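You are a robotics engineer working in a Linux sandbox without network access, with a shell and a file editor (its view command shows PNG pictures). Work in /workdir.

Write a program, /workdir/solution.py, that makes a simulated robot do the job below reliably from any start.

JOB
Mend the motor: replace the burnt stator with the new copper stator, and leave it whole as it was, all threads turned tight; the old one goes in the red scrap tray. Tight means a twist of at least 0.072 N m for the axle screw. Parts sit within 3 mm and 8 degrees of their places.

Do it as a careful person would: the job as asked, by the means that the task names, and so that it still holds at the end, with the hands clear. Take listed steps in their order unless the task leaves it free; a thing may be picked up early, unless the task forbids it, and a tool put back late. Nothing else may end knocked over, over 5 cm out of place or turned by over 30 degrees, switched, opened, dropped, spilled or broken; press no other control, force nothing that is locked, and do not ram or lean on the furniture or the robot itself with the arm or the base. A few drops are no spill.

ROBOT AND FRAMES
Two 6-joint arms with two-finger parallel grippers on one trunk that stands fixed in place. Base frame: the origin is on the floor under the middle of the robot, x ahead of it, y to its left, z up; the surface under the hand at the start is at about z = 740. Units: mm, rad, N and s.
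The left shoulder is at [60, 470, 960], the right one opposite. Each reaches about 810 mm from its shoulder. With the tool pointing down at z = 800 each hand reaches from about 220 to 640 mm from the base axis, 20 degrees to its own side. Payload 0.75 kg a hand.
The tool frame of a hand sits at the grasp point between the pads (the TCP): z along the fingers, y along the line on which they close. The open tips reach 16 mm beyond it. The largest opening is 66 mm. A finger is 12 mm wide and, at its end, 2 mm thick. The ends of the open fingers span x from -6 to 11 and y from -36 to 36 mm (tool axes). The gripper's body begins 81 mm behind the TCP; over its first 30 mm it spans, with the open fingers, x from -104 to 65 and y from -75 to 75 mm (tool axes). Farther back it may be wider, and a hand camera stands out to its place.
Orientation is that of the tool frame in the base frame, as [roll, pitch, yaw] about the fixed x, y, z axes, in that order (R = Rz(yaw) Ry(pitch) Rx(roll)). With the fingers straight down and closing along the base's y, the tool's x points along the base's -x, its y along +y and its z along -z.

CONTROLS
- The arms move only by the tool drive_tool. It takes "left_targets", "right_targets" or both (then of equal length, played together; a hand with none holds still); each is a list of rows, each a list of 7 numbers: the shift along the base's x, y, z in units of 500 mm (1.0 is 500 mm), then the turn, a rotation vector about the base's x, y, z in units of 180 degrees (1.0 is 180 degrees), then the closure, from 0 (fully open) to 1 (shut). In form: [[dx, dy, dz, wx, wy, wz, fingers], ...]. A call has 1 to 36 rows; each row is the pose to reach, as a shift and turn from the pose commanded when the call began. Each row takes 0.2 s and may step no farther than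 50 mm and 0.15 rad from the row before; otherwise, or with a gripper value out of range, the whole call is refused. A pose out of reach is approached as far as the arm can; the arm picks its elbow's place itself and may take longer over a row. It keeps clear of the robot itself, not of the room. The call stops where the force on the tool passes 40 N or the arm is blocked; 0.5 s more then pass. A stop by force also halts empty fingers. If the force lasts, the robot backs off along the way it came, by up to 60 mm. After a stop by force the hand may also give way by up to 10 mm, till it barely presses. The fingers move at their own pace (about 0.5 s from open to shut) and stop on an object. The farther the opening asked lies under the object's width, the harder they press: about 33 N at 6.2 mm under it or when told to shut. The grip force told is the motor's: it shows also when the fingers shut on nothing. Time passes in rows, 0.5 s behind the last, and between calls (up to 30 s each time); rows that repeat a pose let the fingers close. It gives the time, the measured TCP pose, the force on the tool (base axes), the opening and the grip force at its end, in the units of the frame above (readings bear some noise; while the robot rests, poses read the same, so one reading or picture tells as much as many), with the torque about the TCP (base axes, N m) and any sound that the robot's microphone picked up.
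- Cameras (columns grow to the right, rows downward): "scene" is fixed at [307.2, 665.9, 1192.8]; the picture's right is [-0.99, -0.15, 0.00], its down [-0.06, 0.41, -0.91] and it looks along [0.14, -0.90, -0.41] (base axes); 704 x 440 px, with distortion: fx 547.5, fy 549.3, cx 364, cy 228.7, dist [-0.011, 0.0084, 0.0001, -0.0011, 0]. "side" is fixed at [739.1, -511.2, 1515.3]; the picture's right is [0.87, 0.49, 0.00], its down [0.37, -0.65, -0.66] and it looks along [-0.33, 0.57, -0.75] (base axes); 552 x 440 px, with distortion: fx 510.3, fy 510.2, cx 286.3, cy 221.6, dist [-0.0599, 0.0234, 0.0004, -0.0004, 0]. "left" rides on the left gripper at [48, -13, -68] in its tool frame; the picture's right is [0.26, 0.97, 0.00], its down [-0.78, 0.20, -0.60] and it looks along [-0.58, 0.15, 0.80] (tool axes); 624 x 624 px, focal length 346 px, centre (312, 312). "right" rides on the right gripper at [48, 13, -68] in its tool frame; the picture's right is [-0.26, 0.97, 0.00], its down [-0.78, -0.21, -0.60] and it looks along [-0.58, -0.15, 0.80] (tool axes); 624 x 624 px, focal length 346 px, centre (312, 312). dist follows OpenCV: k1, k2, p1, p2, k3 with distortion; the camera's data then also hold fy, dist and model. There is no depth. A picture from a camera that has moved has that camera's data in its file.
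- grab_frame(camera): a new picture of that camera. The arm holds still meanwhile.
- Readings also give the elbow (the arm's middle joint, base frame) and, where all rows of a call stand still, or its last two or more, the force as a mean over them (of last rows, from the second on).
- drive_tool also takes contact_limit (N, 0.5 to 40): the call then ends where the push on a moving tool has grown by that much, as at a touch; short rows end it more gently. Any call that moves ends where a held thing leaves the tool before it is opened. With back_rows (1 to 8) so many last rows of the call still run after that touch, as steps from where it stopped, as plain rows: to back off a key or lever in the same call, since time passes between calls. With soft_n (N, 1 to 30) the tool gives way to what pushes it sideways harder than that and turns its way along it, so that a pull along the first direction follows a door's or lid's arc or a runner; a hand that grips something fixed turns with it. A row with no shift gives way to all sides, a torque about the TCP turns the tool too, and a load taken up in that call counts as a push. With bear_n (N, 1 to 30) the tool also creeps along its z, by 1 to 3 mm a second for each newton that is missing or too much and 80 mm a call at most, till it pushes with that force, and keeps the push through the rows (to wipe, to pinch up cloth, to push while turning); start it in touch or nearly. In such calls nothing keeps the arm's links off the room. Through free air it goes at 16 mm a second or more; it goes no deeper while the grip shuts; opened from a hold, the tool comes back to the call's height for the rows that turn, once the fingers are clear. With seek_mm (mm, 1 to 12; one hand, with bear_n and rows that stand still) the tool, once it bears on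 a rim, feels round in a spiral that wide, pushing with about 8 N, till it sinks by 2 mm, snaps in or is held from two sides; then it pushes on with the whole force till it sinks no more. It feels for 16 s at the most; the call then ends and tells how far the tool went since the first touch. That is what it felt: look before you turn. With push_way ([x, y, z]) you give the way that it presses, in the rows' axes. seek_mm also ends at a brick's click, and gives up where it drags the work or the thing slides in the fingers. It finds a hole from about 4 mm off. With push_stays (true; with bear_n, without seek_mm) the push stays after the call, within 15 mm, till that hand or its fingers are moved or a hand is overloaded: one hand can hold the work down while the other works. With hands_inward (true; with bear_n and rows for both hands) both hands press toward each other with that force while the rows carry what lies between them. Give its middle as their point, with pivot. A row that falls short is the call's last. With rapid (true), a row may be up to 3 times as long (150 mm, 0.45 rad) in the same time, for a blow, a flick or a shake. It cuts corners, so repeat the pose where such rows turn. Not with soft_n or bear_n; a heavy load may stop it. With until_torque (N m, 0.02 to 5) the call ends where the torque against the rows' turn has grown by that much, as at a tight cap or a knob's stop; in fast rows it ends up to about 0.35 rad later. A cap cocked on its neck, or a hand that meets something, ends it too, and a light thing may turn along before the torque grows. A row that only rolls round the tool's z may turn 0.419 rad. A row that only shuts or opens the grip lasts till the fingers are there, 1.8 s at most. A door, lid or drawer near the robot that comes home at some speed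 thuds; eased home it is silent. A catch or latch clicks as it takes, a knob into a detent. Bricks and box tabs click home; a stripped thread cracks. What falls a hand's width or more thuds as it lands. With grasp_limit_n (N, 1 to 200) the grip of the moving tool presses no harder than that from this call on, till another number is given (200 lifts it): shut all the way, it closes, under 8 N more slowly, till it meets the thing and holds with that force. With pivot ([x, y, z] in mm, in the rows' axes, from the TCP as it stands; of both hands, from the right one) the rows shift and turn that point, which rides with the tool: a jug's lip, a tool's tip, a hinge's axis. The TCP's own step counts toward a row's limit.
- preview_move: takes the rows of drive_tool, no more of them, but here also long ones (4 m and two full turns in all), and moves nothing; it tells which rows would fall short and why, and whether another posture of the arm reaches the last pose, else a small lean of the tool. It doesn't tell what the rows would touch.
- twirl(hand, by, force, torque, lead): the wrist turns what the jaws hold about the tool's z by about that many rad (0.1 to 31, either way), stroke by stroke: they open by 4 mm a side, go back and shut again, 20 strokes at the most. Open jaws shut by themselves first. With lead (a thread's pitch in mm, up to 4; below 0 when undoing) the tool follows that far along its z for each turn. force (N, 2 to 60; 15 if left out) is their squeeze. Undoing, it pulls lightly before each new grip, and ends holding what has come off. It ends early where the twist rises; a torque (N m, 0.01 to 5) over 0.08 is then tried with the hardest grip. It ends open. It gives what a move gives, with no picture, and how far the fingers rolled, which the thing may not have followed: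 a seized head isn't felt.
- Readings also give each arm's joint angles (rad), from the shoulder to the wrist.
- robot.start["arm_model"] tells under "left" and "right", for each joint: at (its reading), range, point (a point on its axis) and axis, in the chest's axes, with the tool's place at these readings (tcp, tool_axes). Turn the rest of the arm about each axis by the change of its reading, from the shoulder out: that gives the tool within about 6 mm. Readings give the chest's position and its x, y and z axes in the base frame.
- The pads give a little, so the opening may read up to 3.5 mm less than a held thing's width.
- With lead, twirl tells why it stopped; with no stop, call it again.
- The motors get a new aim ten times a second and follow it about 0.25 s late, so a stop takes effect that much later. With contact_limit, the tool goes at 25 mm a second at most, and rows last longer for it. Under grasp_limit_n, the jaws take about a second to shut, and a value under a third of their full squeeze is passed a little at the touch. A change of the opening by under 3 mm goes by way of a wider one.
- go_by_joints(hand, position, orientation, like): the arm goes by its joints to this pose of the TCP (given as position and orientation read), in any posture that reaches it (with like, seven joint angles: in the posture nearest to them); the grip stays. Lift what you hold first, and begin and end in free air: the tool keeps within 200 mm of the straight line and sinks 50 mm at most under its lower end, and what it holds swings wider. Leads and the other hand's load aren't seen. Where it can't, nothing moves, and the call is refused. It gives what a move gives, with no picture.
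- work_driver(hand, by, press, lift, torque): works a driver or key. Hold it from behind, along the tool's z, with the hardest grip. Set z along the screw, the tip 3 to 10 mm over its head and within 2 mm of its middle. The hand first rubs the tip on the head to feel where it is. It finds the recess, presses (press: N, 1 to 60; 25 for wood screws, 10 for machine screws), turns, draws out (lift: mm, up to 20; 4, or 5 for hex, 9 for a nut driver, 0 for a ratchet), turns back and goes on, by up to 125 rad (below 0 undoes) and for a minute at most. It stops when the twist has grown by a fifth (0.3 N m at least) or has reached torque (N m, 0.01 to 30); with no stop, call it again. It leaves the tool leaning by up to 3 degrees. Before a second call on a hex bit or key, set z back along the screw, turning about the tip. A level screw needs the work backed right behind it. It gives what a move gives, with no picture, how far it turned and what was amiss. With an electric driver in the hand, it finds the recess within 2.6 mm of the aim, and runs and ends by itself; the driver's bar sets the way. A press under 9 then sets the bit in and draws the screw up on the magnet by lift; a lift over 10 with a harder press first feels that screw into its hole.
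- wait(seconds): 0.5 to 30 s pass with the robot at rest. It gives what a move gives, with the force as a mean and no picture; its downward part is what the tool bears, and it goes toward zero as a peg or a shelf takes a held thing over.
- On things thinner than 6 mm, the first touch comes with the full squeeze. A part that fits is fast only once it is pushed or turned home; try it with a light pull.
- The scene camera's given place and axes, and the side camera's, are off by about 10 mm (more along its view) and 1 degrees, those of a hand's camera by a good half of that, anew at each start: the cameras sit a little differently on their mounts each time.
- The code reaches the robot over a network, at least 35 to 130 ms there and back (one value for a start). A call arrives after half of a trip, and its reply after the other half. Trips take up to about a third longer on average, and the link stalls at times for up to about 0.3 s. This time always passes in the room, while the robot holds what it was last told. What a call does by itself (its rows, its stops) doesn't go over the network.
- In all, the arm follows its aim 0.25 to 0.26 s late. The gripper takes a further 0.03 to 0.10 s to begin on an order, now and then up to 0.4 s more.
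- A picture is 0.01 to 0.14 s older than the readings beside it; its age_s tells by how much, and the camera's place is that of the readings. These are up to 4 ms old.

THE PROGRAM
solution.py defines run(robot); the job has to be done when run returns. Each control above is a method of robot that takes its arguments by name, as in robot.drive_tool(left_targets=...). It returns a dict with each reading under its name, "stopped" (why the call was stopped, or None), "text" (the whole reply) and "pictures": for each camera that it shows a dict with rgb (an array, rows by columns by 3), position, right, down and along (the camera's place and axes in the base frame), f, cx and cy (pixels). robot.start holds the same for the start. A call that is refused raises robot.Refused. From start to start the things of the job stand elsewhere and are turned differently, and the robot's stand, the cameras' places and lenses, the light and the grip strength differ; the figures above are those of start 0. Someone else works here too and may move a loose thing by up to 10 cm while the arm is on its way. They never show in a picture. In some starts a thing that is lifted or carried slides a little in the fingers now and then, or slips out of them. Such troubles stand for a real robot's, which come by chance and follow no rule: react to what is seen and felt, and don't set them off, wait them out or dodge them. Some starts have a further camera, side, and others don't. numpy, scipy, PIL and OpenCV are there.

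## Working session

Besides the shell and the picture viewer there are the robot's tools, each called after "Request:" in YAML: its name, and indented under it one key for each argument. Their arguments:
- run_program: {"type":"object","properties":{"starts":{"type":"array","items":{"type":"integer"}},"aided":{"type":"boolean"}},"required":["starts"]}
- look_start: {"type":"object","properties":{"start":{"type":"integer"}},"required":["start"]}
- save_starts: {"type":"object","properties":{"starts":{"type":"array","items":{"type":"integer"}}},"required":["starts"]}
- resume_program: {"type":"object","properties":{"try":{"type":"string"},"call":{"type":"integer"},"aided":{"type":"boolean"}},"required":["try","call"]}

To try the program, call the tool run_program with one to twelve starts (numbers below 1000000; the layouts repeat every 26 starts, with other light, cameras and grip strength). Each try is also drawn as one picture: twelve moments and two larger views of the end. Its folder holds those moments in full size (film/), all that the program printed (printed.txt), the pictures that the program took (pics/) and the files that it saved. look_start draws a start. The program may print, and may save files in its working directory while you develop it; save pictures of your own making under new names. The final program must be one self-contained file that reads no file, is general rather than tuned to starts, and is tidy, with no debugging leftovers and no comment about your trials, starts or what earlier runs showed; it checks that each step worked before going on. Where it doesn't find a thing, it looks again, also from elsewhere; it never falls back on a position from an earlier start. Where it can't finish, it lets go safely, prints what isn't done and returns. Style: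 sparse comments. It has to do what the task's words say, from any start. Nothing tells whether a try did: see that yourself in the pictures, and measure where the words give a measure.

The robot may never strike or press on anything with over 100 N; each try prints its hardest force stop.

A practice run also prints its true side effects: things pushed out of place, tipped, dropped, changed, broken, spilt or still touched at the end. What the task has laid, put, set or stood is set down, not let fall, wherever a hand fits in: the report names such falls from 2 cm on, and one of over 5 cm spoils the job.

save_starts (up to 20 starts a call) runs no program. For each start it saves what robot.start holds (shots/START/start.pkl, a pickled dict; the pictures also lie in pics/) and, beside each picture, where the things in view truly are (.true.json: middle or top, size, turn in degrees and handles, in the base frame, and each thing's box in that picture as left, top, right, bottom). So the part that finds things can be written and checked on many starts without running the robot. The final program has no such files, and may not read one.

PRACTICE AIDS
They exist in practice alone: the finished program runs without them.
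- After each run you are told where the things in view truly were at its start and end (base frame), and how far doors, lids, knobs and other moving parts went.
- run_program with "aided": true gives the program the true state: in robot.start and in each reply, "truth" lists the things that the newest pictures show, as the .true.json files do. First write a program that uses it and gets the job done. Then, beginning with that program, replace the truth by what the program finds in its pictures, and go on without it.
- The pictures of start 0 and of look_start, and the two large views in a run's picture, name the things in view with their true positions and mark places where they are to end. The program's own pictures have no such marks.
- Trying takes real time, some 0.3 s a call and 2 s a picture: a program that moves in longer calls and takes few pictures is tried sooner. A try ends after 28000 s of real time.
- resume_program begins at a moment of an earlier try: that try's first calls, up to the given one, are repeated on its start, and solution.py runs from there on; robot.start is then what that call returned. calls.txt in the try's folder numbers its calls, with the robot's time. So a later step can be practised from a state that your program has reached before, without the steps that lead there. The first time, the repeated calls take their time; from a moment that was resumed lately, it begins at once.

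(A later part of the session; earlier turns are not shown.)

```bash
cd /workdir && cat src/e_bench.py src/f_hands.py
```

```text
def hand_points(arm, width):
    """Points on the hand and on what it holds, in tool axes, and the room that each should keep."""
    near = [[x, side * (width / 2 + y), TIP - d] for d in (0, 6, 13, 22, 32, 44, 58, 72, 86)
            for x in (-1.6 - .36 * d, 3, 8.1 + .2 * d) for y in (0, 2 + .44 * d) for side in (-1, 1)]
    if arm.load:
        near += list(arm.load.body() @ arm.held[0].T + arm.held[1])
    far = np.vstack([grid((18, 27, 0), 9) + [52, -13 * arm.side, -58], grid((85, 75, 0), 15) + [-24, 0, -81],
                     grid((0, 75, 0), 15) + [65, 0, -81], grid((0, 75, 0), 15) + [-135, 0, -111], ring(60, -200, 12)[0]])
    return np.vstack([near, far]), np.r_[np.zeros(len(near)), np.full(len(far), 8.)]


class Bench:
    """What stands on the table. Ground that never showed the table's colour counts as taken."""
    CELL, HALF = 4., (440, 640, 0)

    def __init__(self, parts, tray):
        self.parts, self.tray, self.driver = parts, tray, None
        self.cells = (grid(self.HALF, self.CELL) + [0, 0, TABLE]).reshape(int(2 * self.HALF[0] / self.CELL) + 1, -1, 3)
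        self.free = np.zeros(self.cells.shape[:2], bool)
        self.ground = self.slope = self.room = None

    def add(self, shot):
        p = shot.project(self.cells)
        table = cv2.erode(shot.coloured('table'), disc(2))
        self.free |= (sample(table, p) > .9) & shot.sees(p) & (unit(self.cells - shot.t)[..., 2] < -.4)
        cap = spot_driver(shot)
        self.driver = self.driver if cap is None else cap
        self.redraw()

    def redraw(self):
        """Small patches of taken ground are low things; large ones rise from their edge, as the leaflet does."""
        known = np.min([self.beside(self.cells, solid) for solid in self.solids()], 0) < 8
        taken = (~self.free & ~known).astype(np.uint8)
        large = cv2.morphologyEx(taken, cv2.MORPH_OPEN, disc(int(70 / self.CELL)))
        self.slope = 1.4 * self.CELL * cv2.distanceTransform(large, cv2.DIST_L2, 5)
        self.ground = TABLE + np.clip(self.slope, 8 * taken, 265)
        self.room = self.CELL * cv2.distanceTransform(self.free.astype(np.uint8), cv2.DIST_L2, 5)

    def rule_out(self, place, radius):
        self.free &= np.linalg.norm(self.cells[..., :2] - place[:2], axis=-1) > radius
        self.redraw()

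    def cell(self, P):
        i = np.rint((P[..., :2] + self.HALF[:2]) / self.CELL).astype(int)
        return tuple(np.clip(i[..., k], 0, self.free.shape[k] - 1) for k in (0, 1))

    def on_table(self, place):
        return self.slope[self.cell(place)] < 15

    def solids(self, skip=()):
        """Upright prisms with rounded corners: middle, axes, half sizes, corner radius and top."""
        axle, square = np.zeros(3), np.eye(3)
        solids = [(axle, square, np.add(PLATE, 1), 0, 0), (axle, square, 0, *FLANGE), (axle, square, 0, 7, AXLE)]
        if self.driver is not None:
            solids += [(self.driver, square, 0, 78, 46), (self.driver, square, 0, 17, DRIVER)]
        if self.tray.t is not None:
            (a, b), R, t = self.tray.half, self.tray.R, self.tray.t
            solids.append((t, R, (a, b), 0, self.tray.floor))
            solids += [(t + side * R @ wall, R, half, 1.5, TABLE + self.tray.height) for side in (-1, 1)
                       for wall, half in ((vec(a - 1.5, 0, 0), (0, b)), (vec(0, b - 1.5, 0), (a, 0)))]
        for part in self.parts:
            if part.t is not None and part not in skip:
                solids.append((part.t, square, 0, part.radius, part.t[2] + part.radius * np.sin(tilt(part.R))))
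                if isinstance(part, Bell):
                    solids.append((part.t, square, 0, 9, part.t[2] + 18))
        return solids

    @staticmethod
    def beside(P, solid):
        middle, R, half, radius, _ = solid
        return np.linalg.norm(np.maximum(np.abs((P[..., :2] - middle[:2]) @ R[:2, :2]) - half, 0), axis=-1) - radius

    def gap(self, P, skip=()):
        gap = (P[..., 2] - self.ground[self.cell(P)]) * np.where(self.slope[self.cell(P)] > 8, .6, 1)
        for solid in self.solids(skip):
            side, over = self.beside(P, solid) - 2, P[..., 2] - solid[4]
            gap = np.minimum(gap, np.where((side > 0) & (over > 0), np.hypot(side, over), np.maximum(side, over)))
        return gap

    def clearance(self, arm, p, R, width, skip=()):
        """The least room that the hand has at each of these poses."""
        points, room = hand_points(arm, width)
        return (self.gap(p[..., None, :] + points @ np.swapaxes(R, -1, -2), (*skip, arm.load)) - room).min(-1)

    def spots(self, part):
        """Places on the bare table for a part, with the room around it at each."""
        places = self.cells[::3, ::3]
        room = np.min([self.room[::3, ::3] + 4] + [self.beside(places, solid) for solid in self.solids((part,))], 0) - part.radius
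        return places[room > 10], room[room > 10]


PAD = vec(3, 0, 10)
MARGIN = 14.
HOVER = 45.
CEILING = 280.
# Base x, y and yaw from which the right hand sees the table; the left hand's are their mirror images.
LOOKOUTS = ((300, -400, -.6), (300, -330, 0), (440, -330, -.3), (440, -230, 0), (300, -120, .3), (300, -10, 1))


def heading_of(R):
    return azimuth(np.cross(R[:, 1], UP))


class Hands:
    """Looking, moving, taking and setting down, with either arm."""

    def __init__(self, robot):
        state = dict(robot.start)
        self.right, self.left = Arm(robot, 'right', state), Arm(robot, 'left', state)
        self.bell, self.bearing, self.burnt, self.copper = Bell(), Bearing(), BurntStator(), NewStator(mounted=False)
        self.tray = Tray()
        self.bench = Bench((self.bell, self.bearing, self.burnt, self.copper), self.tray)
        self.busy = None
        self.heading = None

    def travel(self, arm, p, R):
        """Go to a pose, as low as clears what stands on the way."""
        if self.busy not in (None, arm):
            self.rest(self.busy)
        self.busy = arm
        if norm(p - arm.p) > 70:
            arm.sag, arm.landings = SAG, 0
        (p0, R0), q0, q1 = arm.pose, arm.q, arm.joints_for(arm.within_reach(p, R), R)
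        q1[5] = np.clip(wrap(q1[5]), -ROLL, ROLL) if abs(q1[5]) > ROLL + .1 else q1[5]
        shares = np.linspace(0, 1, int(max(norm(p - p0) / 12, np.abs(q1 - q0).max() / .06)) + 2)
        turns = np.array([arm.place(q0 + s * (q1 - q0))[1] for s in shares])
        line = p0 + shares[:, None] * (p - p0)
        for height in np.r_[np.arange(min(p0[2], p[2]), CEILING, 8), CEILING]:
            path = np.array([arm.within_reach(np.r_[a[:2], max(a[2], height)], Q) for a, Q in zip(line, turns)])
            if self.bench.clearance(arm, path, turns, arm.width).min() > MARGIN:
                break
        free = path[0][2] < p0[2] + 2 or arm.move(path[0], R0, step=20)
        free = free and arm.play(arm.lead(arm.follow(list(zip(path, turns))[::-2][::-1][1:] or [(path[-1], R)])))
        free = free and (path[-1][2] < p[2] + 2 or arm.move(arm.within_reach(p, R), R, step=20))
        if not free:
            raise Trouble(f'the {arm.hand} hand was stopped on its way')

    def rest(self, arm):
        self.travel(arm, *arm.to_site(vec(300, 400 * arm.side, 1020), facing(0)))
        self.busy = None

    def look(self, arm):
        """A picture; what the hand holds is measured in it, then masked."""
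        shot = arm.look()
        if arm.load:
            part = arm.load
            arm.carry_along()
            if not part.vague:
                self.measure_load(arm, shot)
            cover(shot, part.body() * 1.05 @ part.R.T + part.t)
        return shot

    def measure_load(self, arm, shot):
        part, axes = arm.load, arm.R
        fit = part.fit(shot, part.R, part.t, (7, .4, 9), (.02, .46, .2), axes)
        if not fit:
            raise Trouble(f"can't see how the {part.name} lies in the fingers")
        turn = between(fit.R[:, 2], part.R[:, 2])
        if norm(turn) < .06:
            fit = part.fit(shot, rot(turn) @ fit.R, fit.t, (1, .4, 1), (.008, .008, .05), axes) or fit
        part.R, part.t = fit.R, fit.t
        arm.hold(part)

    def look_at(self, arm, place, height, back=0., turn=0.):
        R = facing(arm.outward(place) + turn)
        p = arm.within_reach(place + height * UP + back * R[:, 0], R)
        while p[2] < CEILING and self.bench.clearance(arm, p, R, OPEN) < MARGIN:
            p = arm.within_reach(p + 8 * UP, R)
        self.travel(arm, p, R)
        if not arm.load and arm.width < OPEN - 3:
            arm.grip(OPEN)
        return self.look(arm)

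    def best_find(self, thing, shots):
        fits = [fit for shot in shots for fit in thing.search(shot) if self.bench.on_table(fit.t)]
        fits = [fit for fit in fits if not thing.vague or self.bench.gap(fit.t, (thing,)) > 0]
        return max(fits, key=lambda fit: fit.match + fit.share + fit.count / 200, default=None)

    def sight(self, thing, shot, shift=8.):
        """Measure a thing anew; tells how far it is from where it was thought to be."""
        fit = thing.fit(shot, thing.R, thing.t, (shift, shift, 4), (.015, .015, .2))
        if not fit:
            raise Lost(thing)
        moved = norm(fit.t - thing.t)
        thing.R, thing.t = levelled(fit.R) if tilt(fit.R) < .1 else fit.R, fit.t
        return moved

    def anchor(self, arm, shot):
        """Put the site where this picture shows the motor's base."""
        fit = fit_outline(shot.greyness(), base_outline, np.eye(3), np.zeros(3), [2, 2, .8, .002, .002, .01], (9, 6, 4, 2.5, 1.5, 1.5))
        if fit.share > .6 and fit.count > 25:
            arm.shift_site(fit.t)
            arm.place_camera(shot)
            if arm.load:
                arm.carry_along()

    def nearer_arm(self, place):
        return self.right if self.right.slack(place, facing(self.right.outward(place), .4)) > 0 else self.left

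    def hunt(self, thing):
        """Look for a thing round its last place, then all over the table."""
        def shots():
            if last is not None:
                arm = self.busy or self.nearer_arm(last)
                for height, back, turn in ((120, 30, 0), (170, 90, 0), (170, 30, 1.2), (170, 30, -1.2)):
                    yield self.look_at(arm, last * [1, 1, 0], height, back, turn)
            for arm in (self.right, self.left):
                for x, y, yaw in LOOKOUTS:
                    self.travel(arm, *arm.to_site(vec(x, -y * arm.side, 1000), facing(-yaw * arm.side)))
                    yield self.look(arm)

        last = thing.t
        for shot in shots():
            fit = isinstance(thing, Part) and not thing.vague and thing.fit(shot, thing.home[0], vec(0, 0, thing.seat), (4, 4, 4), (.02, .02, 1))
            fit = fit or self.best_find(thing, [shot])
            if fit:
                thing.R, thing.t = fit.R, fit.t
                self.bench.add(shot)
                return self.inspect(thing) if isinstance(thing, Part) else None
        raise Trouble(f"can't find the {thing.name}")

    def inspect(self, part):
        """Tilt shows best at a slant, so look from two sides."""
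        arm, finds = self.nearer_arm(part.t), []
        for turn in (0, -1.1, 1.1):
            shot = self.look_at(arm, part.t, 65, 40, turn)
            fit = part.fit(shot, levelled(part.R), part.t, (14, 14, 9), part.doubt)
            if fit:
                slant = np.arccos(unit(shot.t - fit.t) @ fit.R[:, 2])
                finds.append((min(slant, .6) + fit.share, fit))
                if len(finds) > 1 or (slant > .45 and fit.share > .85):
                    break
        if not finds:
            raise Lost(part)
        fit, part.inspected = max(finds, key=lambda find: find[0])[1], True
        part.R, part.t = levelled(fit.R) if tilt(fit.R) < .1 else fit.R, fit.t

    def costs(self, arm, p, R, width, skip=()):
        """How awkward it is to work at these places with the tool's axes R; infinite where it can't be done."""
        p = np.atleast_2d(p)
        aside = np.abs(wrap(np.array([arm.outward(a) for a in p]) - heading_of(R)))
        slack = np.minimum(arm.slack(p, R), arm.slack(p + 25 * UP, R))
        costs = np.where((slack > 6) & (aside < 2.6), np.maximum(14 - slack, 0) * .03, np.inf)
        costs += .3 * (abs(wrap(heading_of(R) - self.heading)) if arm is self.right and self.heading is not None else aside)
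        able = np.isfinite(costs)
        if able.any():
            at, above = (self.bench.clearance(arm, p[able] + rise * UP, R, width, skip) for rise in (0, 10))
            costs[able] += np.where(at > -3, .15 * np.maximum(10 - above, 0), np.inf)
        return costs

    @staticmethod
    def grasp(part, yaw, lean):
        R = part.R @ facing(yaw, lean)
        return part.t - part.depth * part.R[:, 2] - R @ PAD, R

    def best_grasp(self, arm, part):
        """Cost, yaw and lean of the easiest grasp; the yaws put the pads on a stator's teeth."""
        return min((4 * abs(lean) + self.costs(arm, *self.grasp(part, yaw, lean), part.opening, (part,))[0], yaw, lean)
                   for lean in np.arange(0, .65, .1) for yaw in np.arange(12) * np.pi / 6)

    def take(self, arm, part):
        cost, yaw, lean = self.best_grasp(arm, part)
        if cost == np.inf:
            raise Trouble(f"the {arm.hand} hand can't get at the {part.name}")
        mounted = part.mounted
        arm.grip(part.opening)
        p, R = self.grasp(part, yaw, lean)
        self.travel(arm, p + HOVER * part.R[:, 2], R)
        for rise, side in ((24, 3.), (0, 1.), (None, 0)):
            shot = arm.look()
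            if mounted:
                self.anchor(arm, shot)
            if not (mounted and part.vague) and self.sight(part, shot) > (4 if rise is None else 12):
                raise Lost(part, 'has been moved')
            if rise is not None:
                p, R = self.grasp(part, yaw, lean)
                arm.land(p + rise * part.R[:, 2], R, side, 1.5 * side, 6, 12 * part.R[:, 2], worst=9)
        if norm(arm.p - p) > 5:
            raise Trouble(f"the fingers don't get round the {part.name}")
        arm.grip(0)
        if abs(arm.width - part.width) > 2.5:
            raise Lost(part, "isn't in the grip as it should be")
        if mounted:
            part.home = levelled(part.R), np.clip(part.t, -1, 1) * [1, 1, 0]
        arm.hold(part)
        arm.held[1][1] = 0
        self.lift(arm, mounted)

    def lift(self, arm, mounted):
        part, (p, R) = arm.load, arm.pose
        under = FLANGE[0] + part.radius + 6 - norm(part.t[:2])
        if mounted:
            for rise in (8, 14, 19):
                arm.move(p + rise * UP, R, step=4)
                if arm.p[2] > p[2] + 6.5:
                    break
            else:
                arm.move(p, R, step=4)
                self.release(arm)
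                part.R, part.t = part.home[0], part.home[1] + part.seat * UP
                raise Stuck(f"the {part.name} doesn't come up")
        elif under > 0 and part.t[2] < FLANGE[1]:
            p = p + under * unit(part.t * [1, 1, 0]) + 2 * UP
            arm.move(p, R, step=3)
        clear = AXLE + 10 + part.height - part.seat if mounted else 20
        arm.move(arm.within_reach(p + clear * UP, R), R, step=6)

    def release(self, arm):
        arm.relax()
        part = arm.let_go()
        arm.grip(part.opening)
        p, R = arm.pose
        arm.move(arm.within_reach(p + HOVER * UP, R), R, step=12)

    def best_set_down(self, arm, places, costs):
        """Cost, place and tool axes of the easiest way to stand the load on one of the places."""
        order = np.argsort(costs)
        flat = rot(between(arm.R @ arm.held[0][:, 2], UP)) @ arm.R
        best = np.inf, None, None
        for base in [spin(-heading_of(flat)) @ flat] + [facing(0, lean) for lean in np.arange(0, .65, .1)]:
            tipped = tilt(base @ arm.held[0])
            for yaw in np.arange(12) * np.pi / 6 if tipped < .32 else ():
                R, extra = spin(yaw) @ base, 5 * tipped
                able = order[(arm.slack(self.standing(arm, places[order], R), R) > 6) & (costs[order] + extra < best[0])][:40]
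                if len(able):
                    total = costs[able] + extra + self.costs(arm, self.standing(arm, places[able], R), R, arm.load.opening)
                    if total.min() < best[0]:
                        best = total.min(), places[able[total.argmin()]], R
        return best

    @staticmethod
    def standing(arm, place, R):
        """The tool's position at which its load just touches the ground at place."""
        body = (arm.load.body() @ arm.held[0].T + arm.held[1]) @ R.T
        return place - np.r_[body[:, :2].mean(0), body[:, 2].min()]

    def set_down(self, arm, place, R):
        p = self.standing(arm, place, R)
        arm.land(p + 10 * UP, R, 3, 3, 2)
        for depth in (7, 13, 19):
            arm.move(p - depth * UP, R, step=4)
            if arm.p[2] - p[2] > 3.5 - depth:
                break
        if arm.p[2] - p[2] > 4.5:
            arm.move(p + 30 * UP, R, step=10)
            return False
        part = arm.load
        self.release(arm)
        part.R, part.t = levelled(part.R), np.r_[part.t[:2], place[2] + part.height]
        return True

    def park(self, arm, taker):
        """Stand the load on the bare table, where the arm taker can take it straight from above."""
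        part = arm.load
        for _ in range(5):
            arm.carry_along()
            places, room = self.bench.spots(part)
            costs = np.linalg.norm(places[:, :2] - part.t[:2], axis=1) / 200 + np.maximum(40 - room, 0) / 25
            costs += np.clip(16 - taker.slack(places + 20 * UP, DOWN), 0, None) / 12
            for other in self.bench.parts:
                if other is not part and other.t is not None and not other.mounted:
                    costs += np.maximum((140 if other is self.copper else 90) - np.linalg.norm(places - other.t, axis=1), 0) / 40
            cost, place, R = self.best_set_down(arm, places, costs)
            if cost == np.inf:
                break
            self.travel(arm, self.standing(arm, place, R) + 40 * UP, R)
            shot = self.look(arm)
            if shot.share('table', place + grid((part.radius + 4,) * 2 + (0,), 4), unseen=1.) > .85 and self.set_down(arm, place, R):
                return self.sight(part, arm.look())
            self.bench.rule_out(place, 30)
        raise Trouble(f'no place to put the {part.name}')
```

```bash
cd /workdir && cat src/g_job.py main.py dbg.py s.py
```

```text
# The screw stands this far along the tool's x, so that its head lies well on the pads.
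PINCH = 1.5
# A cross recess that follows a stroke of this angle looks least like itself.
STROKE = 1.75 * np.pi


class Job(Hands):
    def __init__(self, robot):
        super().__init__(robot)
        self.screw = Screw()

    def survey(self):
        """Find the motor, calibrate each arm on it, and map the table."""
        right, left = self.right, self.left
        left.jump(left.joints_for(*left.to_site(vec(300, 400, 1020), facing(0))))
        shots = []
        for x, y, yaw in LOOKOUTS:
            p, R = right.to_site(vec(x, y, 1000), facing(yaw))
            right.move(p, R) if right.in_step else right.jump(right.joints_for(p, R))
            shots.append(right.look())
        self.busy = right
        fits = [fit for fit in (spot_motor(shot, np.arange(-1.5, 1.6, .1)) for shot in shots) if fit]
        if not fits:
            raise Trouble("can't find the motor")
        best = max(fits, key=lambda fit: fit.count)
        right.shift_site(best.t * [1, 1, 0])
        right.site = right.site[0] @ spin(azimuth(best.R[:, 0])), right.site[1]
        self.calibrate(right, shots, ((70, 190, -.6, .1), (100, 175, -.2, .3), (25, 180, -1.2, 0), (10, 120, -.6, 0)))
        left.site, left_shots = right.site, []
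        for x, y, yaw in LOOKOUTS[1::3]:
            self.travel(left, *left.to_site(vec(x, -y, 1000), facing(-yaw)))
            left_shots.append(left.look())
        self.calibrate(left, left_shots, ((300, 215, 0, .35), (220, 190, .5, .35), (170, 170, -.4, .3), (130, 140, 0, .4)))
        for thing in (self.tray, self.copper):
            fit = self.best_find(thing, shots + left_shots)
            if fit:
                thing.R, thing.t = fit.R, fit.t
        self.bench.redraw()
        self.heading = heading_of(self.grasp(self.burnt, self.best_grasp(right, self.burnt)[1], 0)[1])

    def calibrate(self, arm, shots, stances):
        def use(shot):
            arm.place_camera(shot)
            fit = spot_motor(shot, (-.1, 0, .1))
            if fit and norm(fit.t[:2]) < (30 if arm.views else 90):
                arm.calibrate(shot, fit)

        def chart():
            for shot in shots if arm.views else ():
                arm.place_camera(shot)
                self.bench.add(shot)

        for shot in shots:
            use(shot)
        if arm is self.right:
            chart()
        for back, height, turn, lean in stances:
            outward = arm.outward(np.zeros(3))
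            R = facing(outward + turn, lean)
            p = arm.within_reach(height * UP - back * spin(outward)[:, 0], R)
            while p[2] < CEILING and self.bench.clearance(arm, p, R, OPEN) < 1.5 * MARGIN:
                p = arm.within_reach(p + 8 * UP, R)
            self.travel(arm, p, R)
            shots.append(arm.look())
            use(shots[-1])
        if len(arm.views) < 2 or np.abs(arm.offsets).max() > .16:
            arm.views, arm.offsets = [], np.zeros(6)
            raise Trouble(f"the {arm.hand} hand doesn't see the motor well enough")
        chart()

    def over_screw(self, roll):
        """Bring the open fingers over the screw with the wrist at roll; tells how far the screw stands out."""
        arm = self.right
        arm.grip(26)
        near = self.busy is arm and norm(arm.p[:2]) < 8 and arm.p[2] < SCREW + 25 and tilt(arm.R) < .03
        if not (near and arm.in_step):
            R = levelled(arm.R) if near else facing(arm.outward(np.zeros(3)) - roll)
            self.travel(arm, (SCREW + 28) * UP, R)
            arm.jump(arm.joints_for((SCREW + 21) * UP, R))
        arm.roll(roll)
        shot = arm.look()
        self.anchor(arm, shot)
        fit = self.screw.fit(shot, np.eye(3), (SCREW + 4) * UP, (.3, .3, 6), (.01, .01, 0))
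        if not fit:
            raise Trouble("can't see the screw's head")
        self.screw.t = fit.t
        return fit.t[2] - SCREW, shot

    def pinch(self):
        """Shut the fingers on the screw's head, with their tips resting on the washer."""
        arm = self.right
        R = levelled(arm.R)
        axis = self.screw.t * [1, 1, 0] - PINCH * R[:, 0]
        arm.land(axis + (SCREW + 17) * UP, R, 1, 3, 4, 8 * UP)
        arm.grip(13)
        for level in (8.5, 6.5):
            arm.move(axis + (SCREW + level) * UP, R, step=2.5)
            if arm.p[2] < SCREW + 13.5:
                break
        arm.grip(0)
        return 6.5 < arm.width < 10

    def undo_screw(self, strokes=8):
        for _ in range(2 * strokes + 4):
            self.over_screw(ROLL)
            strokes -= self.pinch() and self.right.roll(-ROLL)
            if not strokes:
                return
        raise Trouble("the screw doesn't come out")

    def tighten(self):
        """Turn the screw in, and on with the hardest grip till its head twice fails to follow the fingers."""
        before, stalls = None, 0
        for _ in range(24):
            rise, shot = self.over_screw(-ROLL)
            recess = self.screw.recess(shot)
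            if before is not None:
                stalls = stalls + 1 if likeness(recess, before) > .87 else 0
            if stalls >= 2 and rise < 3:
                return
            before = recess if self.pinch() and self.right.roll(STROKE - ROLL) else None
        raise Trouble("the screw doesn't get tight")

    def take_off(self, part):
        arm = self.right
        if arm.load is not part:
            if not part.mounted:
                return
            try:
                self.take(arm, part)
            except Stuck:
                if part is self.bell:
                    self.undo_screw(3)
                raise
        self.park(arm, arm)

    def scrap(self):
        part, tray = self.burnt, self.tray
        for _ in range(6):
            if tray.t is None:
                self.hunt(tray)
            arm = next((arm for arm in (self.right, self.left) if arm.load is part), None)
            if arm is None:
                if tray.holds(part.t):
                    return
                arm = self.right if part.mounted else self.arm_for(part, self.nearer_arm(tray.t))
                self.take(arm, part)
            places = tray.places(part.radius + 6)
            cost, place, R = self.best_set_down(arm, places, np.linalg.norm(places - tray.t, axis=1) / 40)
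            if cost == np.inf:
                self.park(arm, self.left if arm is self.right else self.right)
                self.take(self.left if arm is self.right else self.right, part)
                continue
            self.travel(arm, self.standing(arm, place, R) + 75 * UP, R)
            if self.sight(tray, self.look(arm), 20) < 6:
                self.travel(arm, self.standing(arm, place, R) + 45 * UP, R)
                if self.set_down(arm, place, R):
                    self.sight(part, arm.look())
        raise Trouble("the burnt stator isn't in the tray")

    def arm_for(self, part, wanted):
        return min((self.right, self.left), key=lambda arm: self.best_grasp(arm, part)[0] + (arm is not wanted))

    def seat_pose(self, part):
        """Cost and tool axes with which the right hand best holds its load upright on the axle, turned as it was."""
        arm, options = self.right, []
        for turn in np.arange(0, 6.2, part.period or np.pi / 6):
            R = spin(turn) @ part.home[0] @ arm.held[0].T
            p = part.seat * UP - R @ arm.held[1]
            reach = arm.slack(p + 60 * UP, R) > 0 and tilt(R) < .2
            options.append((self.costs(arm, p, R, part.opening, self.bench.parts)[0] if reach else np.inf, R))
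        return min(options, key=lambda option: option[0])

    def fetch(self, part):
        """Get a part into the right hand so that it can go on the axle, by way of the table if need be."""
        right = self.right
        for _ in range(4):
            if part not in (right.load, self.left.load):
                if part.t is None:
                    self.hunt(part)
                elif part is self.copper and not part.inspected:
                    self.inspect(part)
                self.take(self.arm_for(part, right), part)
            arm = right if right.load is part else self.left
            self.look(arm)
            if arm is right and self.seat_pose(part)[0] < np.inf:
                return
            self.park(arm, right)
        raise Trouble(f"can't get a good hold of the {part.name}")

    def put_on(self, part):
        arm = self.right
        if part.mounted and arm.load is not part:
            return
        self.fetch(part)
        R = self.seat_pose(part)[1]
        clear, aim = AXLE + part.height - part.seat, part.home[1]

        def at(rise):
            return aim + (part.seat + rise) * UP - R @ arm.held[1]

        self.travel(arm, at(clear + 18), R)
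        self.anchor(arm, self.look(arm))
        for aim in part.home[1] + np.vstack([np.zeros((2, 3)), ring(part.play, 0, 6)[0]]):
            for _ in range(3):
                cost, R = self.seat_pose(part)
                if cost == np.inf:
                    raise Trouble(f'the {part.name} has turned in the fingers')
                arm.land(at(part.entry + 6), R, .6, 3, worst=9)
                self.anchor(arm, self.look(arm))
                foot = part.t - part.height * part.R[:, 2] - aim
                if norm(foot[:2]) < .7 and tilt(part.R) < .04:
                    break
            for rise in np.r_[np.arange(part.entry - 6, 2, -8), -5]:
                arm.move(at(rise), R, step=2.5)
                left = arm.p[2] - at(0)[2]
                if left > max(rise + 4, 1.8):
                    break
            else:
                self.release(arm)
                shot = arm.look()
                self.anchor(arm, shot)
                self.sight(part, shot, 4)
                if not part.mounted:
                    raise Trouble(f"the {part.name} doesn't sit on the axle")
                return
            arm.move(at(part.entry + 10), R, step=6)
        raise Trouble(f"the {part.name} doesn't go on the axle")

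    def recover(self):
        arm = self.busy
        if arm:
            if not arm.load:
                arm.relax()
                arm.grip(min(OPEN, arm.width + 14))
            p, R = arm.pose
            if p[2] < 130:
                arm.move(arm.within_reach(p + 45 * UP, R), R, step=10)

    def attempt(self, step, *args):
        lost = None
        for remaining in range(5, -1, -1):
            try:
                if lost:
                    self.hunt(lost)
                lost = None
                return step(*args)
            except Trouble as trouble:
                if not remaining:
                    raise
                print(f'{trouble}; trying again')
                lost = getattr(trouble, 'thing', lost)
                self.recover()

    def steps(self):
        return [('look over the table', self.survey), ('undo the screw', self.undo_screw),
                ('take off the rotor bell', self.take_off, self.bell), ('take off the bearing', self.take_off, self.bearing),
                ('put the burnt stator in the tray', self.scrap), ('put on the copper stator', self.put_on, self.copper),
                ('put on the bearing', self.put_on, self.bearing), ('put on the rotor bell', self.put_on, self.bell),
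                ('turn the screw tight', self.tighten)]

    def withdraw(self):
        arm = self.busy
        if arm:
            if arm.load:
                self.park(arm, arm)
            self.recover()
            self.rest(arm)


def run(robot):
    job = Job(robot)
    steps = job.steps()
    try:
        while steps:
            job.attempt(*steps[0][1:])
            steps.pop(0)
    except (Trouble, robot.Refused) as trouble:
        print(f'Gave up: {trouble}. Not done: ' + '; '.join(step[0] for step in steps) + '.')
    try:
        job.attempt(job.withdraw)
    except (Trouble, robot.Refused) as trouble:
        print(f'The hands are not clear: {trouble}.')


import pickle, builtins, time, os, sys, types, traceback
np.set_printoptions(precision=2, suppress=True, linewidth=220)
LOG = []
_G = globals()
_f = open('out.txt', 'w')
def print(*a, **k):
    builtins.print(*a, **k, file=_f, flush=True)
NAMES = {'rotor bell': 'rotor bell', 'bearing': 'ball bearing', 'copper stator': 'copper stator', 'burnt stator': 'burnt stator', 'scrap tray': 'red scrap tray'}
class Spy:
    def __init__(s, robot):
        global SPY
        SPY = s; s.r = robot; s.start = robot.start; s.Refused = robot.Refused; s.known = {}; s.n = 0; s.t = 0; s.motor = None; s.take(robot.start)
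    def take(s, r):
        s.t = r.get('t', s.t)
        for t in r.get('truth') or []:
            if 'centre' in t: s.known[t['name']] = dict(t, n=s.n)
        if s.motor is None and 'rotor bell' in s.known: s.motor = np.array(s.known['rotor bell']['centre']) * [1, 1, 0] + [0, 0, 750]
    def __getattr__(s, name):
        f = getattr(s.r, name)
        def g(**k):
            s.n += 1
            try: r = f(**k)
            except s.Refused as e:
                print('  #%d %s REFUSED' % (s.n, name), e); raise
            s.take(r)
            extra = [l for l in r['text'].split('\n') if not l.startswith(('left_', 'right_', 'chest', 't:', 'taken', 'right joints', 'left joints', 'stopped in'))]
            if extra or r['stopped']: print('  #%d %.0fs %s' % (s.n, s.t, name), {a: b for a, b in k.items() if 'targets' not in a and name != 'go_by_joints'}, r['stopped'], extra)
            return r
        return g
    def true(s, name):
        t = s.known.get(NAMES.get(name, name))
        return '' if not t else 'TRUE %s y%d t%d (%d)' % (np.array(t['centre']) - s.motor, t['yaw'], t['tilt'], s.n - t['n'])
TAG = ['']
def wrapm(cls, name, after=None, before=None):
    f = getattr(cls, name)
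    def g(self, *a, **k):
        n = SPY.n
        if before: before(self, *a, **k)
        r = f(self, *a, **k)
        if after: after(self, r, SPY.n - n, *a, **k)
        return r
    setattr(cls, name, g)
def _lk(self, s, n):
    s.log = dict(n=SPY.n, hand=self.hand, tag=TAG[0], R=s.R, t=s.t, q=s.q, w=self.width, pose=self.pose, site=self.site, balance=self.balance, held=self.load and self.held, load=self.load and self.load.name,
        truth={k: (v['centre'], v['yaw'], v['tilt']) for k, v in SPY.known.items()}, motor=SPY.motor, mount=self.mount, offsets=self.offsets, time=SPY.t, fits=[]); LOG.append(s.log)
wrapm(Arm, 'look', _lk)
wrapm(Arm, 'place_camera', lambda self, r, n, s: hasattr(s, 'log') and s.log.update(R=s.R, t=s.t, pose=self.place(s.q), site=self.site))
wrapm(Arm, 'land', lambda self, r, n, p, R, *a, **k: print('      land', r, n, 'at', p, 'miss', self.p - p, np.degrees(rotvec(self.R @ R.T)).round(1), 'sag', (self.sag * 1000).round(0)))
wrapm(Arm, 'calibrate', lambda self, r, n, s, f: print('    cal', self.hand, '%.2f' % f.share, f.count, f.t, 'site', self.site[1], np.degrees(self.offsets)))
wrapm(Arm, 'shift_site', lambda self, r, n, by: print('      shift', by))
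def _fit(self, f, n, shot, R, t, *a, **k):
    if f and hasattr(shot, 'log'):
        P = self.outline((shot.t - f.t) @ f.R)[0]; shot.log['marks'] = np.vstack([shot.log.get('marks', np.zeros((0, 2))), shot.project(P @ f.R.T + f.t)]); shot.log['fits'].append((self.name, f.R, f.t))
    if TAG[0] != 'survey': print('      #%d fit' % SPY.n, self.name, *(('m%.2f s%.2f n%d' % (f.match, f.share, f.count), f.t, 'd', f.t - t, np.degrees(between(UP, f.R[:, 2]))[:2].round(1), 'y%.1f' % np.degrees(azimuth(f.R[:, 0]))) if f else ('NONE', t)), SPY.true(self.name))
wrapm(Thing, 'fit', _fit)
wrapm(Hands, 'travel', lambda self, r, n, arm, p, R: print('    #%d travel' % SPY.n, arm.hand, n, p.round(0), 'yaw %.0f lean %.0f' % (np.degrees(heading_of(R)), np.degrees(tilt(R))), 'miss', (arm.p - p).round(0)))
wrapm(Hands, 'best_grasp', lambda self, r, n, arm, part: print('    grasp', arm.hand, part.name, np.array(r)))
wrapm(Hands, 'best_set_down', lambda self, r, n, arm, *a: print('    spot', arm.hand, '%.2f' % r[0], r[1]))
wrapm(Hands, 'lift', lambda self, r, n, arm, m: print('    lifted', arm.p, 'w', arm.width, 'held', arm.held[1]), lambda self, arm, m: print('    #%d gripped' % SPY.n, arm.p, 'w', arm.width))
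wrapm(Hands, 'measure_load', lambda self, r, n, arm, s: print('      held', arm.held[1], np.degrees(between(-UP, arm.held[0][:, 2]))[:2].round(1), 'w', arm.width))
wrapm(Hands, 'release', None, lambda self, arm: (arm.carry_along(), print('    #%d release at' % SPY.n, arm.load.t, 'F', arm.reading('contact_force'))))
wrapm(Hands, 'hunt', None, lambda self, t: print('  HUNT', t.name, t.t))
wrapm(Job, 'over_screw', lambda self, r, n, roll: print('    #%d screw %.2f' % (SPY.n, r[0]), SPY.true('axle screw'), SPY.true('brass cup washer')))
wrapm(Job, 'pinch', lambda self, r, n: print('    pinch', r, n, 'w', self.right.width, self.right.p, self.right.reading('contact_force'), SPY.true('rotor bell')))
TRACE = []
_play = Arm.play
def _pl(self, aims, *a, **k):
    a0, q0, n, step = self.aim, self.q, SPY.n, self.in_step
    try: return _play(self, aims, *a, **k)
    finally: TRACE.append(dict(n=SPY.n, hand=self.hand, a0=a0, q0=q0, aims=np.array(aims), a1=self.aim, q=self.q, raw=np.array(self.reading('joint angles'))[JOINTS], load=self.load and self.load.name, by=sys._getframe(1).f_code.co_name, sag=self.sag, step=step, F=self.reading('contact_force'), w=self.width, p=self.p))
Arm.play = _pl
_likeness = likeness
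def likeness(a, b):
    r = _likeness(a, b); print('    likeness %.3f' % r); return r
def _reg():
    m = types.ModuleType(_G['__name__']); m.__dict__.update(_G); sys.modules[_G['__name__']] = m
def save(job, i):
    _reg(); job.right.robot = job.left.robot = None
    pickle.dump((SPY.n, SPY.motor, SPY.known, job), open('state_%s.pkl' % i, 'wb')); job.right.robot = job.left.robot = SPY
def load(path):
    _reg(); SPY.n, SPY.motor, SPY.known, job = pickle.load(open(path, 'rb')); job.right.robot = job.left.robot = SPY
    return job
RESUME = None
TROUBLES = [0]
_recover = Job.recover
def _rec(self):
    TROUBLES[0] += 1
    if TROUBLES[0] > MAX_TROUBLES: raise RuntimeError('too many troubles')
    _recover(self)
Job.recover = _rec
MAX_TROUBLES = 6
STOP = 99
def run(robot):
    robot = Spy(robot); t0 = time.time()
    try:
        job, first = (load('/workdir/runs/%s/state_%d.pkl' % RESUME), RESUME[1]) if RESUME else (Job(robot), 0)
        for i, (name, *step) in enumerate(job.steps() + [('withdraw', job.withdraw)]):
            if i < first or STOP <= i: continue
            save(job, i); TAG[0] = step[0].__name__ + (' ' + step[1].name if step[1:] else '')
            print('STEP %d %s: call %d, %.0f s, real %.0f s' % (i, name, SPY.n, SPY.t, time.time() - t0))
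            job.attempt(*step)
            if i == 0: print('   things', job.tray.t, job.copper.t, 'driver', job.bench.driver, 'heading', np.degrees(job.heading), job.right.mount_known, job.left.mount_known)
        print('DONE call %d, %.0f s, real %.0f s' % (SPY.n, SPY.t, time.time() - t0))
    except Exception: print(traceback.format_exc())
    finally: pickle.dump(LOG, open('log.pkl', 'wb')); pickle.dump(TRACE, open('trace.pkl', 'wb'))
import sys,glob,re,os
D=sorted(glob.glob('/workdir/runs/*')); n=sys.argv[1] if len(sys.argv)>1 else os.path.basename(D[-1])[:3]
for d in sorted((d for d in D if os.path.basename(d).startswith(n)),key=lambda d:int(re.findall(r'start(\d+)',d)[0])):
    f=d+'/out.txt'
    L=open(f if os.path.exists(f) else d+'/printed.txt').read().split('\n'); step=''
    print('==',os.path.basename(d),' '.join(re.findall(r'call (\d+)',l)[0] for l in L if l.startswith(('STEP','DONE'))),'land-fail',sum('land False' in l for l in L),[l for l in L if l.startswith('DONE')] or 'NOT DONE')
    call=''
    for i,l in enumerate(L):
        if l.startswith('STEP'): step=l[5]
        m=re.search(r'#(\d+)',l); call=m.group(1) if m else call
        if l and not l.startswith(('STEP','DONE','   ','  File')) : print('   s%s #%s L%d'%(step,call,i+1),l[:230])
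```

```bash
cd /workdir && cat dev/common.py dev/t13.py dev/ed.py; ls runs | tail -12; ls runs/037_start0 | head -30; grep -h "pinch" runs/037_start0/out.txt | head -20
```

```text
import glob,pickle,sys,json,os
import numpy as np
for f in sorted(glob.glob('/workdir/src/*.py')): exec(compile(open(f).read(),f,'exec'))
np.set_printoptions(precision=2,suppress=True,linewidth=190)
def start(n): return pickle.load(open('/workdir/shots/%d/start.pkl'%n,'rb'))
def chain(n,hand='right'):
    d=start(n); return Chain(d['arm_model'][hand],np.array(d['chest position']))
def truth(n):
    t={}
    for f in glob.glob('/workdir/shots/%d/pics/*.true.json'%n):
        for x in json.load(open(f))['things']: t[x['name']]=x
    return t
def rundir(run):
    if run=='-': return sorted(glob.glob('/workdir/runs/*'))[-1]
    g=glob.glob('/workdir/runs/'+run) or glob.glob('/workdir/runs/'+run+'*'); return sorted(g)[0]
def log(run):
    d=rundir(run); L=pickle.load(open(d+'/log.pkl','rb'))
    F=sorted((f for f in glob.glob(d+'/pics/*.png') if not os.path.basename(f).startswith('000')),key=lambda f:int(os.path.basename(f).split('_')[0]))
    if L and 'rgb' not in L[0]:
        for e,f in zip(L[::-1],F[::-1]): e['file']=f
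        if len(F)!=len(L): print('pictures',len(F),'log',len(L))
    return L
def shot_of(d):
    if 'rgb' in d:
        s=Shot(dict(rgb=d['rgb'],f=345.6,cx=312,cy=312),d['R'],d['t'],white_balance(d)); s.covered=np.unpackbits(d['covered']).reshape(624,624); return s
    j=json.load(open(d['file'][:-4]+'.json'))
    s=Shot(dict(rgb=cv2.imread(d['file'])[...,::-1],f=j['f'],cx=j['cx'],cy=j['cy']),d['R'],d['t'],d['balance']); cover_fingers(s,*d['pose'],d['w']); s.q=d['q']; return s
def nice(s,gamma=.7): return (255*(np.clip(s.image,0,255)/255.)**gamma).astype(np.uint8)
def crop(s,c,half,size=300,marks=(),text=''):
    x0,y0=np.asarray(c)-half; k=size/(2*half); M=np.array([[k,0,-x0*k],[0,k,-y0*k]])
    im=cv2.warpAffine(nice(s),M,(size,size),flags=cv2.INTER_CUBIC)
    for u in marks: cv2.circle(im,tuple(np.round((u-[x0,y0])*k).astype(int).tolist()),1 if size>=400 else 0,(0,255,0),-1)
    cv2.putText(im,text,(3,14),0,.45,(255,255,0),1); return im
def sheet(ims,cols,name='/workdir/m.png'):
    ims=list(ims)
    while len(ims)%cols: ims.append(ims[0]*0)
    cv2.imwrite(name,np.vstack([np.hstack(ims[i:i+cols]) for i in range(0,len(ims),cols)])[...,::-1])
def rel(d,name):
    m=np.array(d['motor'] if 'motor' in d else d['truth']['rotor bell'][0])*[1,1,0]+[0,0,750]; return np.array(d['truth'][name][0])-m
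exec(open('/workdir/dev/common.py').read())
CL={'rotor bell':(Bell,'rotor bell',16),'bearing':(Bearing,'ball bearing',5.5),'copper stator':(NewStator,'copper stator',8.5)}
ALL={}
for r in ('031_start1','037_start0','037_start2','037_start6','037_start8','032_start12','032_start14','032_start17','032_start25'):
    L=log(r)
    first=next(d for d in L if d['tag']=='take_off rotor bell')
    zb=first['fits'][0][2][2]
    z0=first['site'][1][2]+zb-59.1
    out={}
    for d in L:
        if not d['fits'] or d['tag']=='survey' or d['hand']!='right': continue
        name,R,t=d['fits'][-1]
        if name not in CL or norm(t[:2])>8: continue
        s=shot_of(d); dz=z0-d['site'][1][2]; s.t=s.t-dz*UP; t=t-dz*UP
        part=CL[name][0](); 
        if d['load']: cover(s,part.body()*1.05@R.T+t)
        f=fit_outline(s.greyness(), base_outline, np.eye(3), np.zeros(3), [2, 2, .01, .002, .002, .01], (9, 6, 4, 2.5, 1.5, 1.5))
        u=unit((t-s.t)*[1,1,0]); true=rel(d,CL[name][1])+CL[name][2]*UP
        row=[]
        for e in (t-f.t-true, t+dz*UP-true): row+=[e@u,np.cross(u,e)[2],e[2]]
        out.setdefault((name,'held' if d['load'] else 'seated'),[]).append(row+[f.share,f.count])
    print(r)
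    for k,v in sorted(out.items()): print('   %-28s'%(k,),len(v),np.mean(v,0),np.std(v,0)[:2]); ALL.setdefault(k,[]).append(np.mean(v,0))
for k,v in sorted(ALL.items()): print('%-28s'%(k,),len(v),np.mean(v,0)[:6],np.std(v,0)[:6])
def sub(f,a,b,n=1):
    f='/workdir/'+f if '/' in f or f.endswith('.py') else __import__('glob').glob('/workdir/src/'+f+'*')[0]
    s=open(f).read(); assert s.count(a)==n or (n==0 and a in s),(f,s.count(a),a); open(f,'w').write(s.replace(a,b))
def cut(f,a,b,new=''):
    f='/workdir/'+f if '/' in f or f.endswith('.py') else __import__('glob').glob('/workdir/src/'+f+'*')[0]
    s=open(f).read(); assert s.count(a)==1,(f,s.count(a),a); i=s.index(a); j=len(s) if b is None else s.index(b,i+1); open(f,'w').write(s[:i]+new+s[j:])
032_start2
032_start25
032_start6
032_start8
033_start6
034_start6
035_start2
036_start6
037_start0
037_start2
037_start6
037_start8
calls.txt
film
film.png
log.pkl
out.txt
pics
printed.txt
solution.py
state_0.pkl
state_1.pkl
state_2.pkl
state_3.pkl
state_4.pkl
state_5.pkl
state_6.pkl
state_7.pkl
state_8.pkl
trace.pkl
    pinch True 4 w 7.6 [-0.37 -0.46 84.44] [4.2, 2.7, 12.1] TRUE [ 0.  0. 42.] y-90 t0 (0)
    pinch True 5 w 7.8 [-0.68 -0.7  84.35] [-3.8, -3.6, 9.9] TRUE [ 0.  0. 42.] y-90 t0 (0)
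    pinch True 4 w 7.7 [-0.92 -0.37 83.56] [0.0, -1.0, 9.1] TRUE [ 0.  0. 42.] y-121 t0 (0)
    pinch True 5 w 7.9 [-0.34 -0.15 83.04] [-0.5, 0.0, 9.8] TRUE [ 0.  0. 42.] y-121 t0 (0)
    pinch True 4 w 7.7 [-0.    0.07 82.99] [-5.9, -4.1, 5.4] TRUE [ 0.  0. 42.] y-121 t0 (0)
    pinch True 4 w 7.8 [-1.52 -1.59 83.14] [-7.4, -5.4, 7.4] TRUE [ 0.  0. 42.] y-121 t0 (0)
    pinch True 4 w 7.9 [-0.66 -0.76 83.13] [-4.0, -3.4, 8.6] TRUE [ 0.  0. 42.] y-121 t0 (0)
    pinch True 4 w 7.8 [-0.42 -0.78 83.  ] [4.7, 4.0, 12.0] TRUE [ 0.  0. 42.] y-124 t0 (0)
    pinch True 5 w 8.0 [ 0.03 -0.25 84.85] [0.4, -0.6, 13.6] TRUE [ 0.  0. 42.] y-123 t0 (0)
    pinch True 7 w 7.7 [ 0.8  -0.12 84.46] [-6.3, -5.5, 5.6] TRUE [-1.  0. 42.] y-86 t0 (0)
    pinch True 4 w 7.6 [-0.81 -0.58 84.14] [3.0, 1.9, 11.6] TRUE [-1.  0. 42.] y-86 t0 (0)
    pinch True 4 w 8.0 [-0.15 -0.09 84.38] [3.5, 3.1, 13.5] TRUE [-1.  0. 42.] y-86 t0 (0)
    pinch True 7 w 7.7 [-0.35 -0.43 84.5 ] [0.2, 0.6, 10.4] TRUE [ 0.  0. 42.] y-86 t0 (0)
    pinch True 6 w 7.9 [-0.39 -0.3  84.38] [-0.4, -0.5, 9.1] TRUE [ 0.  0. 42.] y-85 t0 (0)
    pinch True 5 w 8.0 [-1.63 -0.89 84.18] [-0.6, -0.9, 10.9] TRUE [ 0.  0. 42.] y-85 t0 (0)
    pinch True 4 w 7.7 [-0.62 -0.31 84.55] [3.1, 2.5, 9.9] TRUE [-1.  0. 42.] y-44 t0 (0)
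    pinch True 5 w 7.7 [-0.79 -0.83 85.15] [-3.7, -2.3, 11.2] TRUE [-1.  0. 42.] y-44 t0 (0)
    pinch True 5 w 7.9 [ 0.13 -0.21 84.83] [2.8, 2.4, 14.1] TRUE [-1.  0. 42.] y-44 t0 (0)
    pinch True 6 w 7.5 [-1.   -0.77 86.13] [-6.1, -4.9, 13.3] TRUE [-1.  0. 42.] y-44 t0 (0)
    pinch True 4 w 8.0 [-1.2  -0.76 84.83] [-3.0, -2.3, 11.7] TRUE [-1.  0. 42.] y-44 t0 (0)
```

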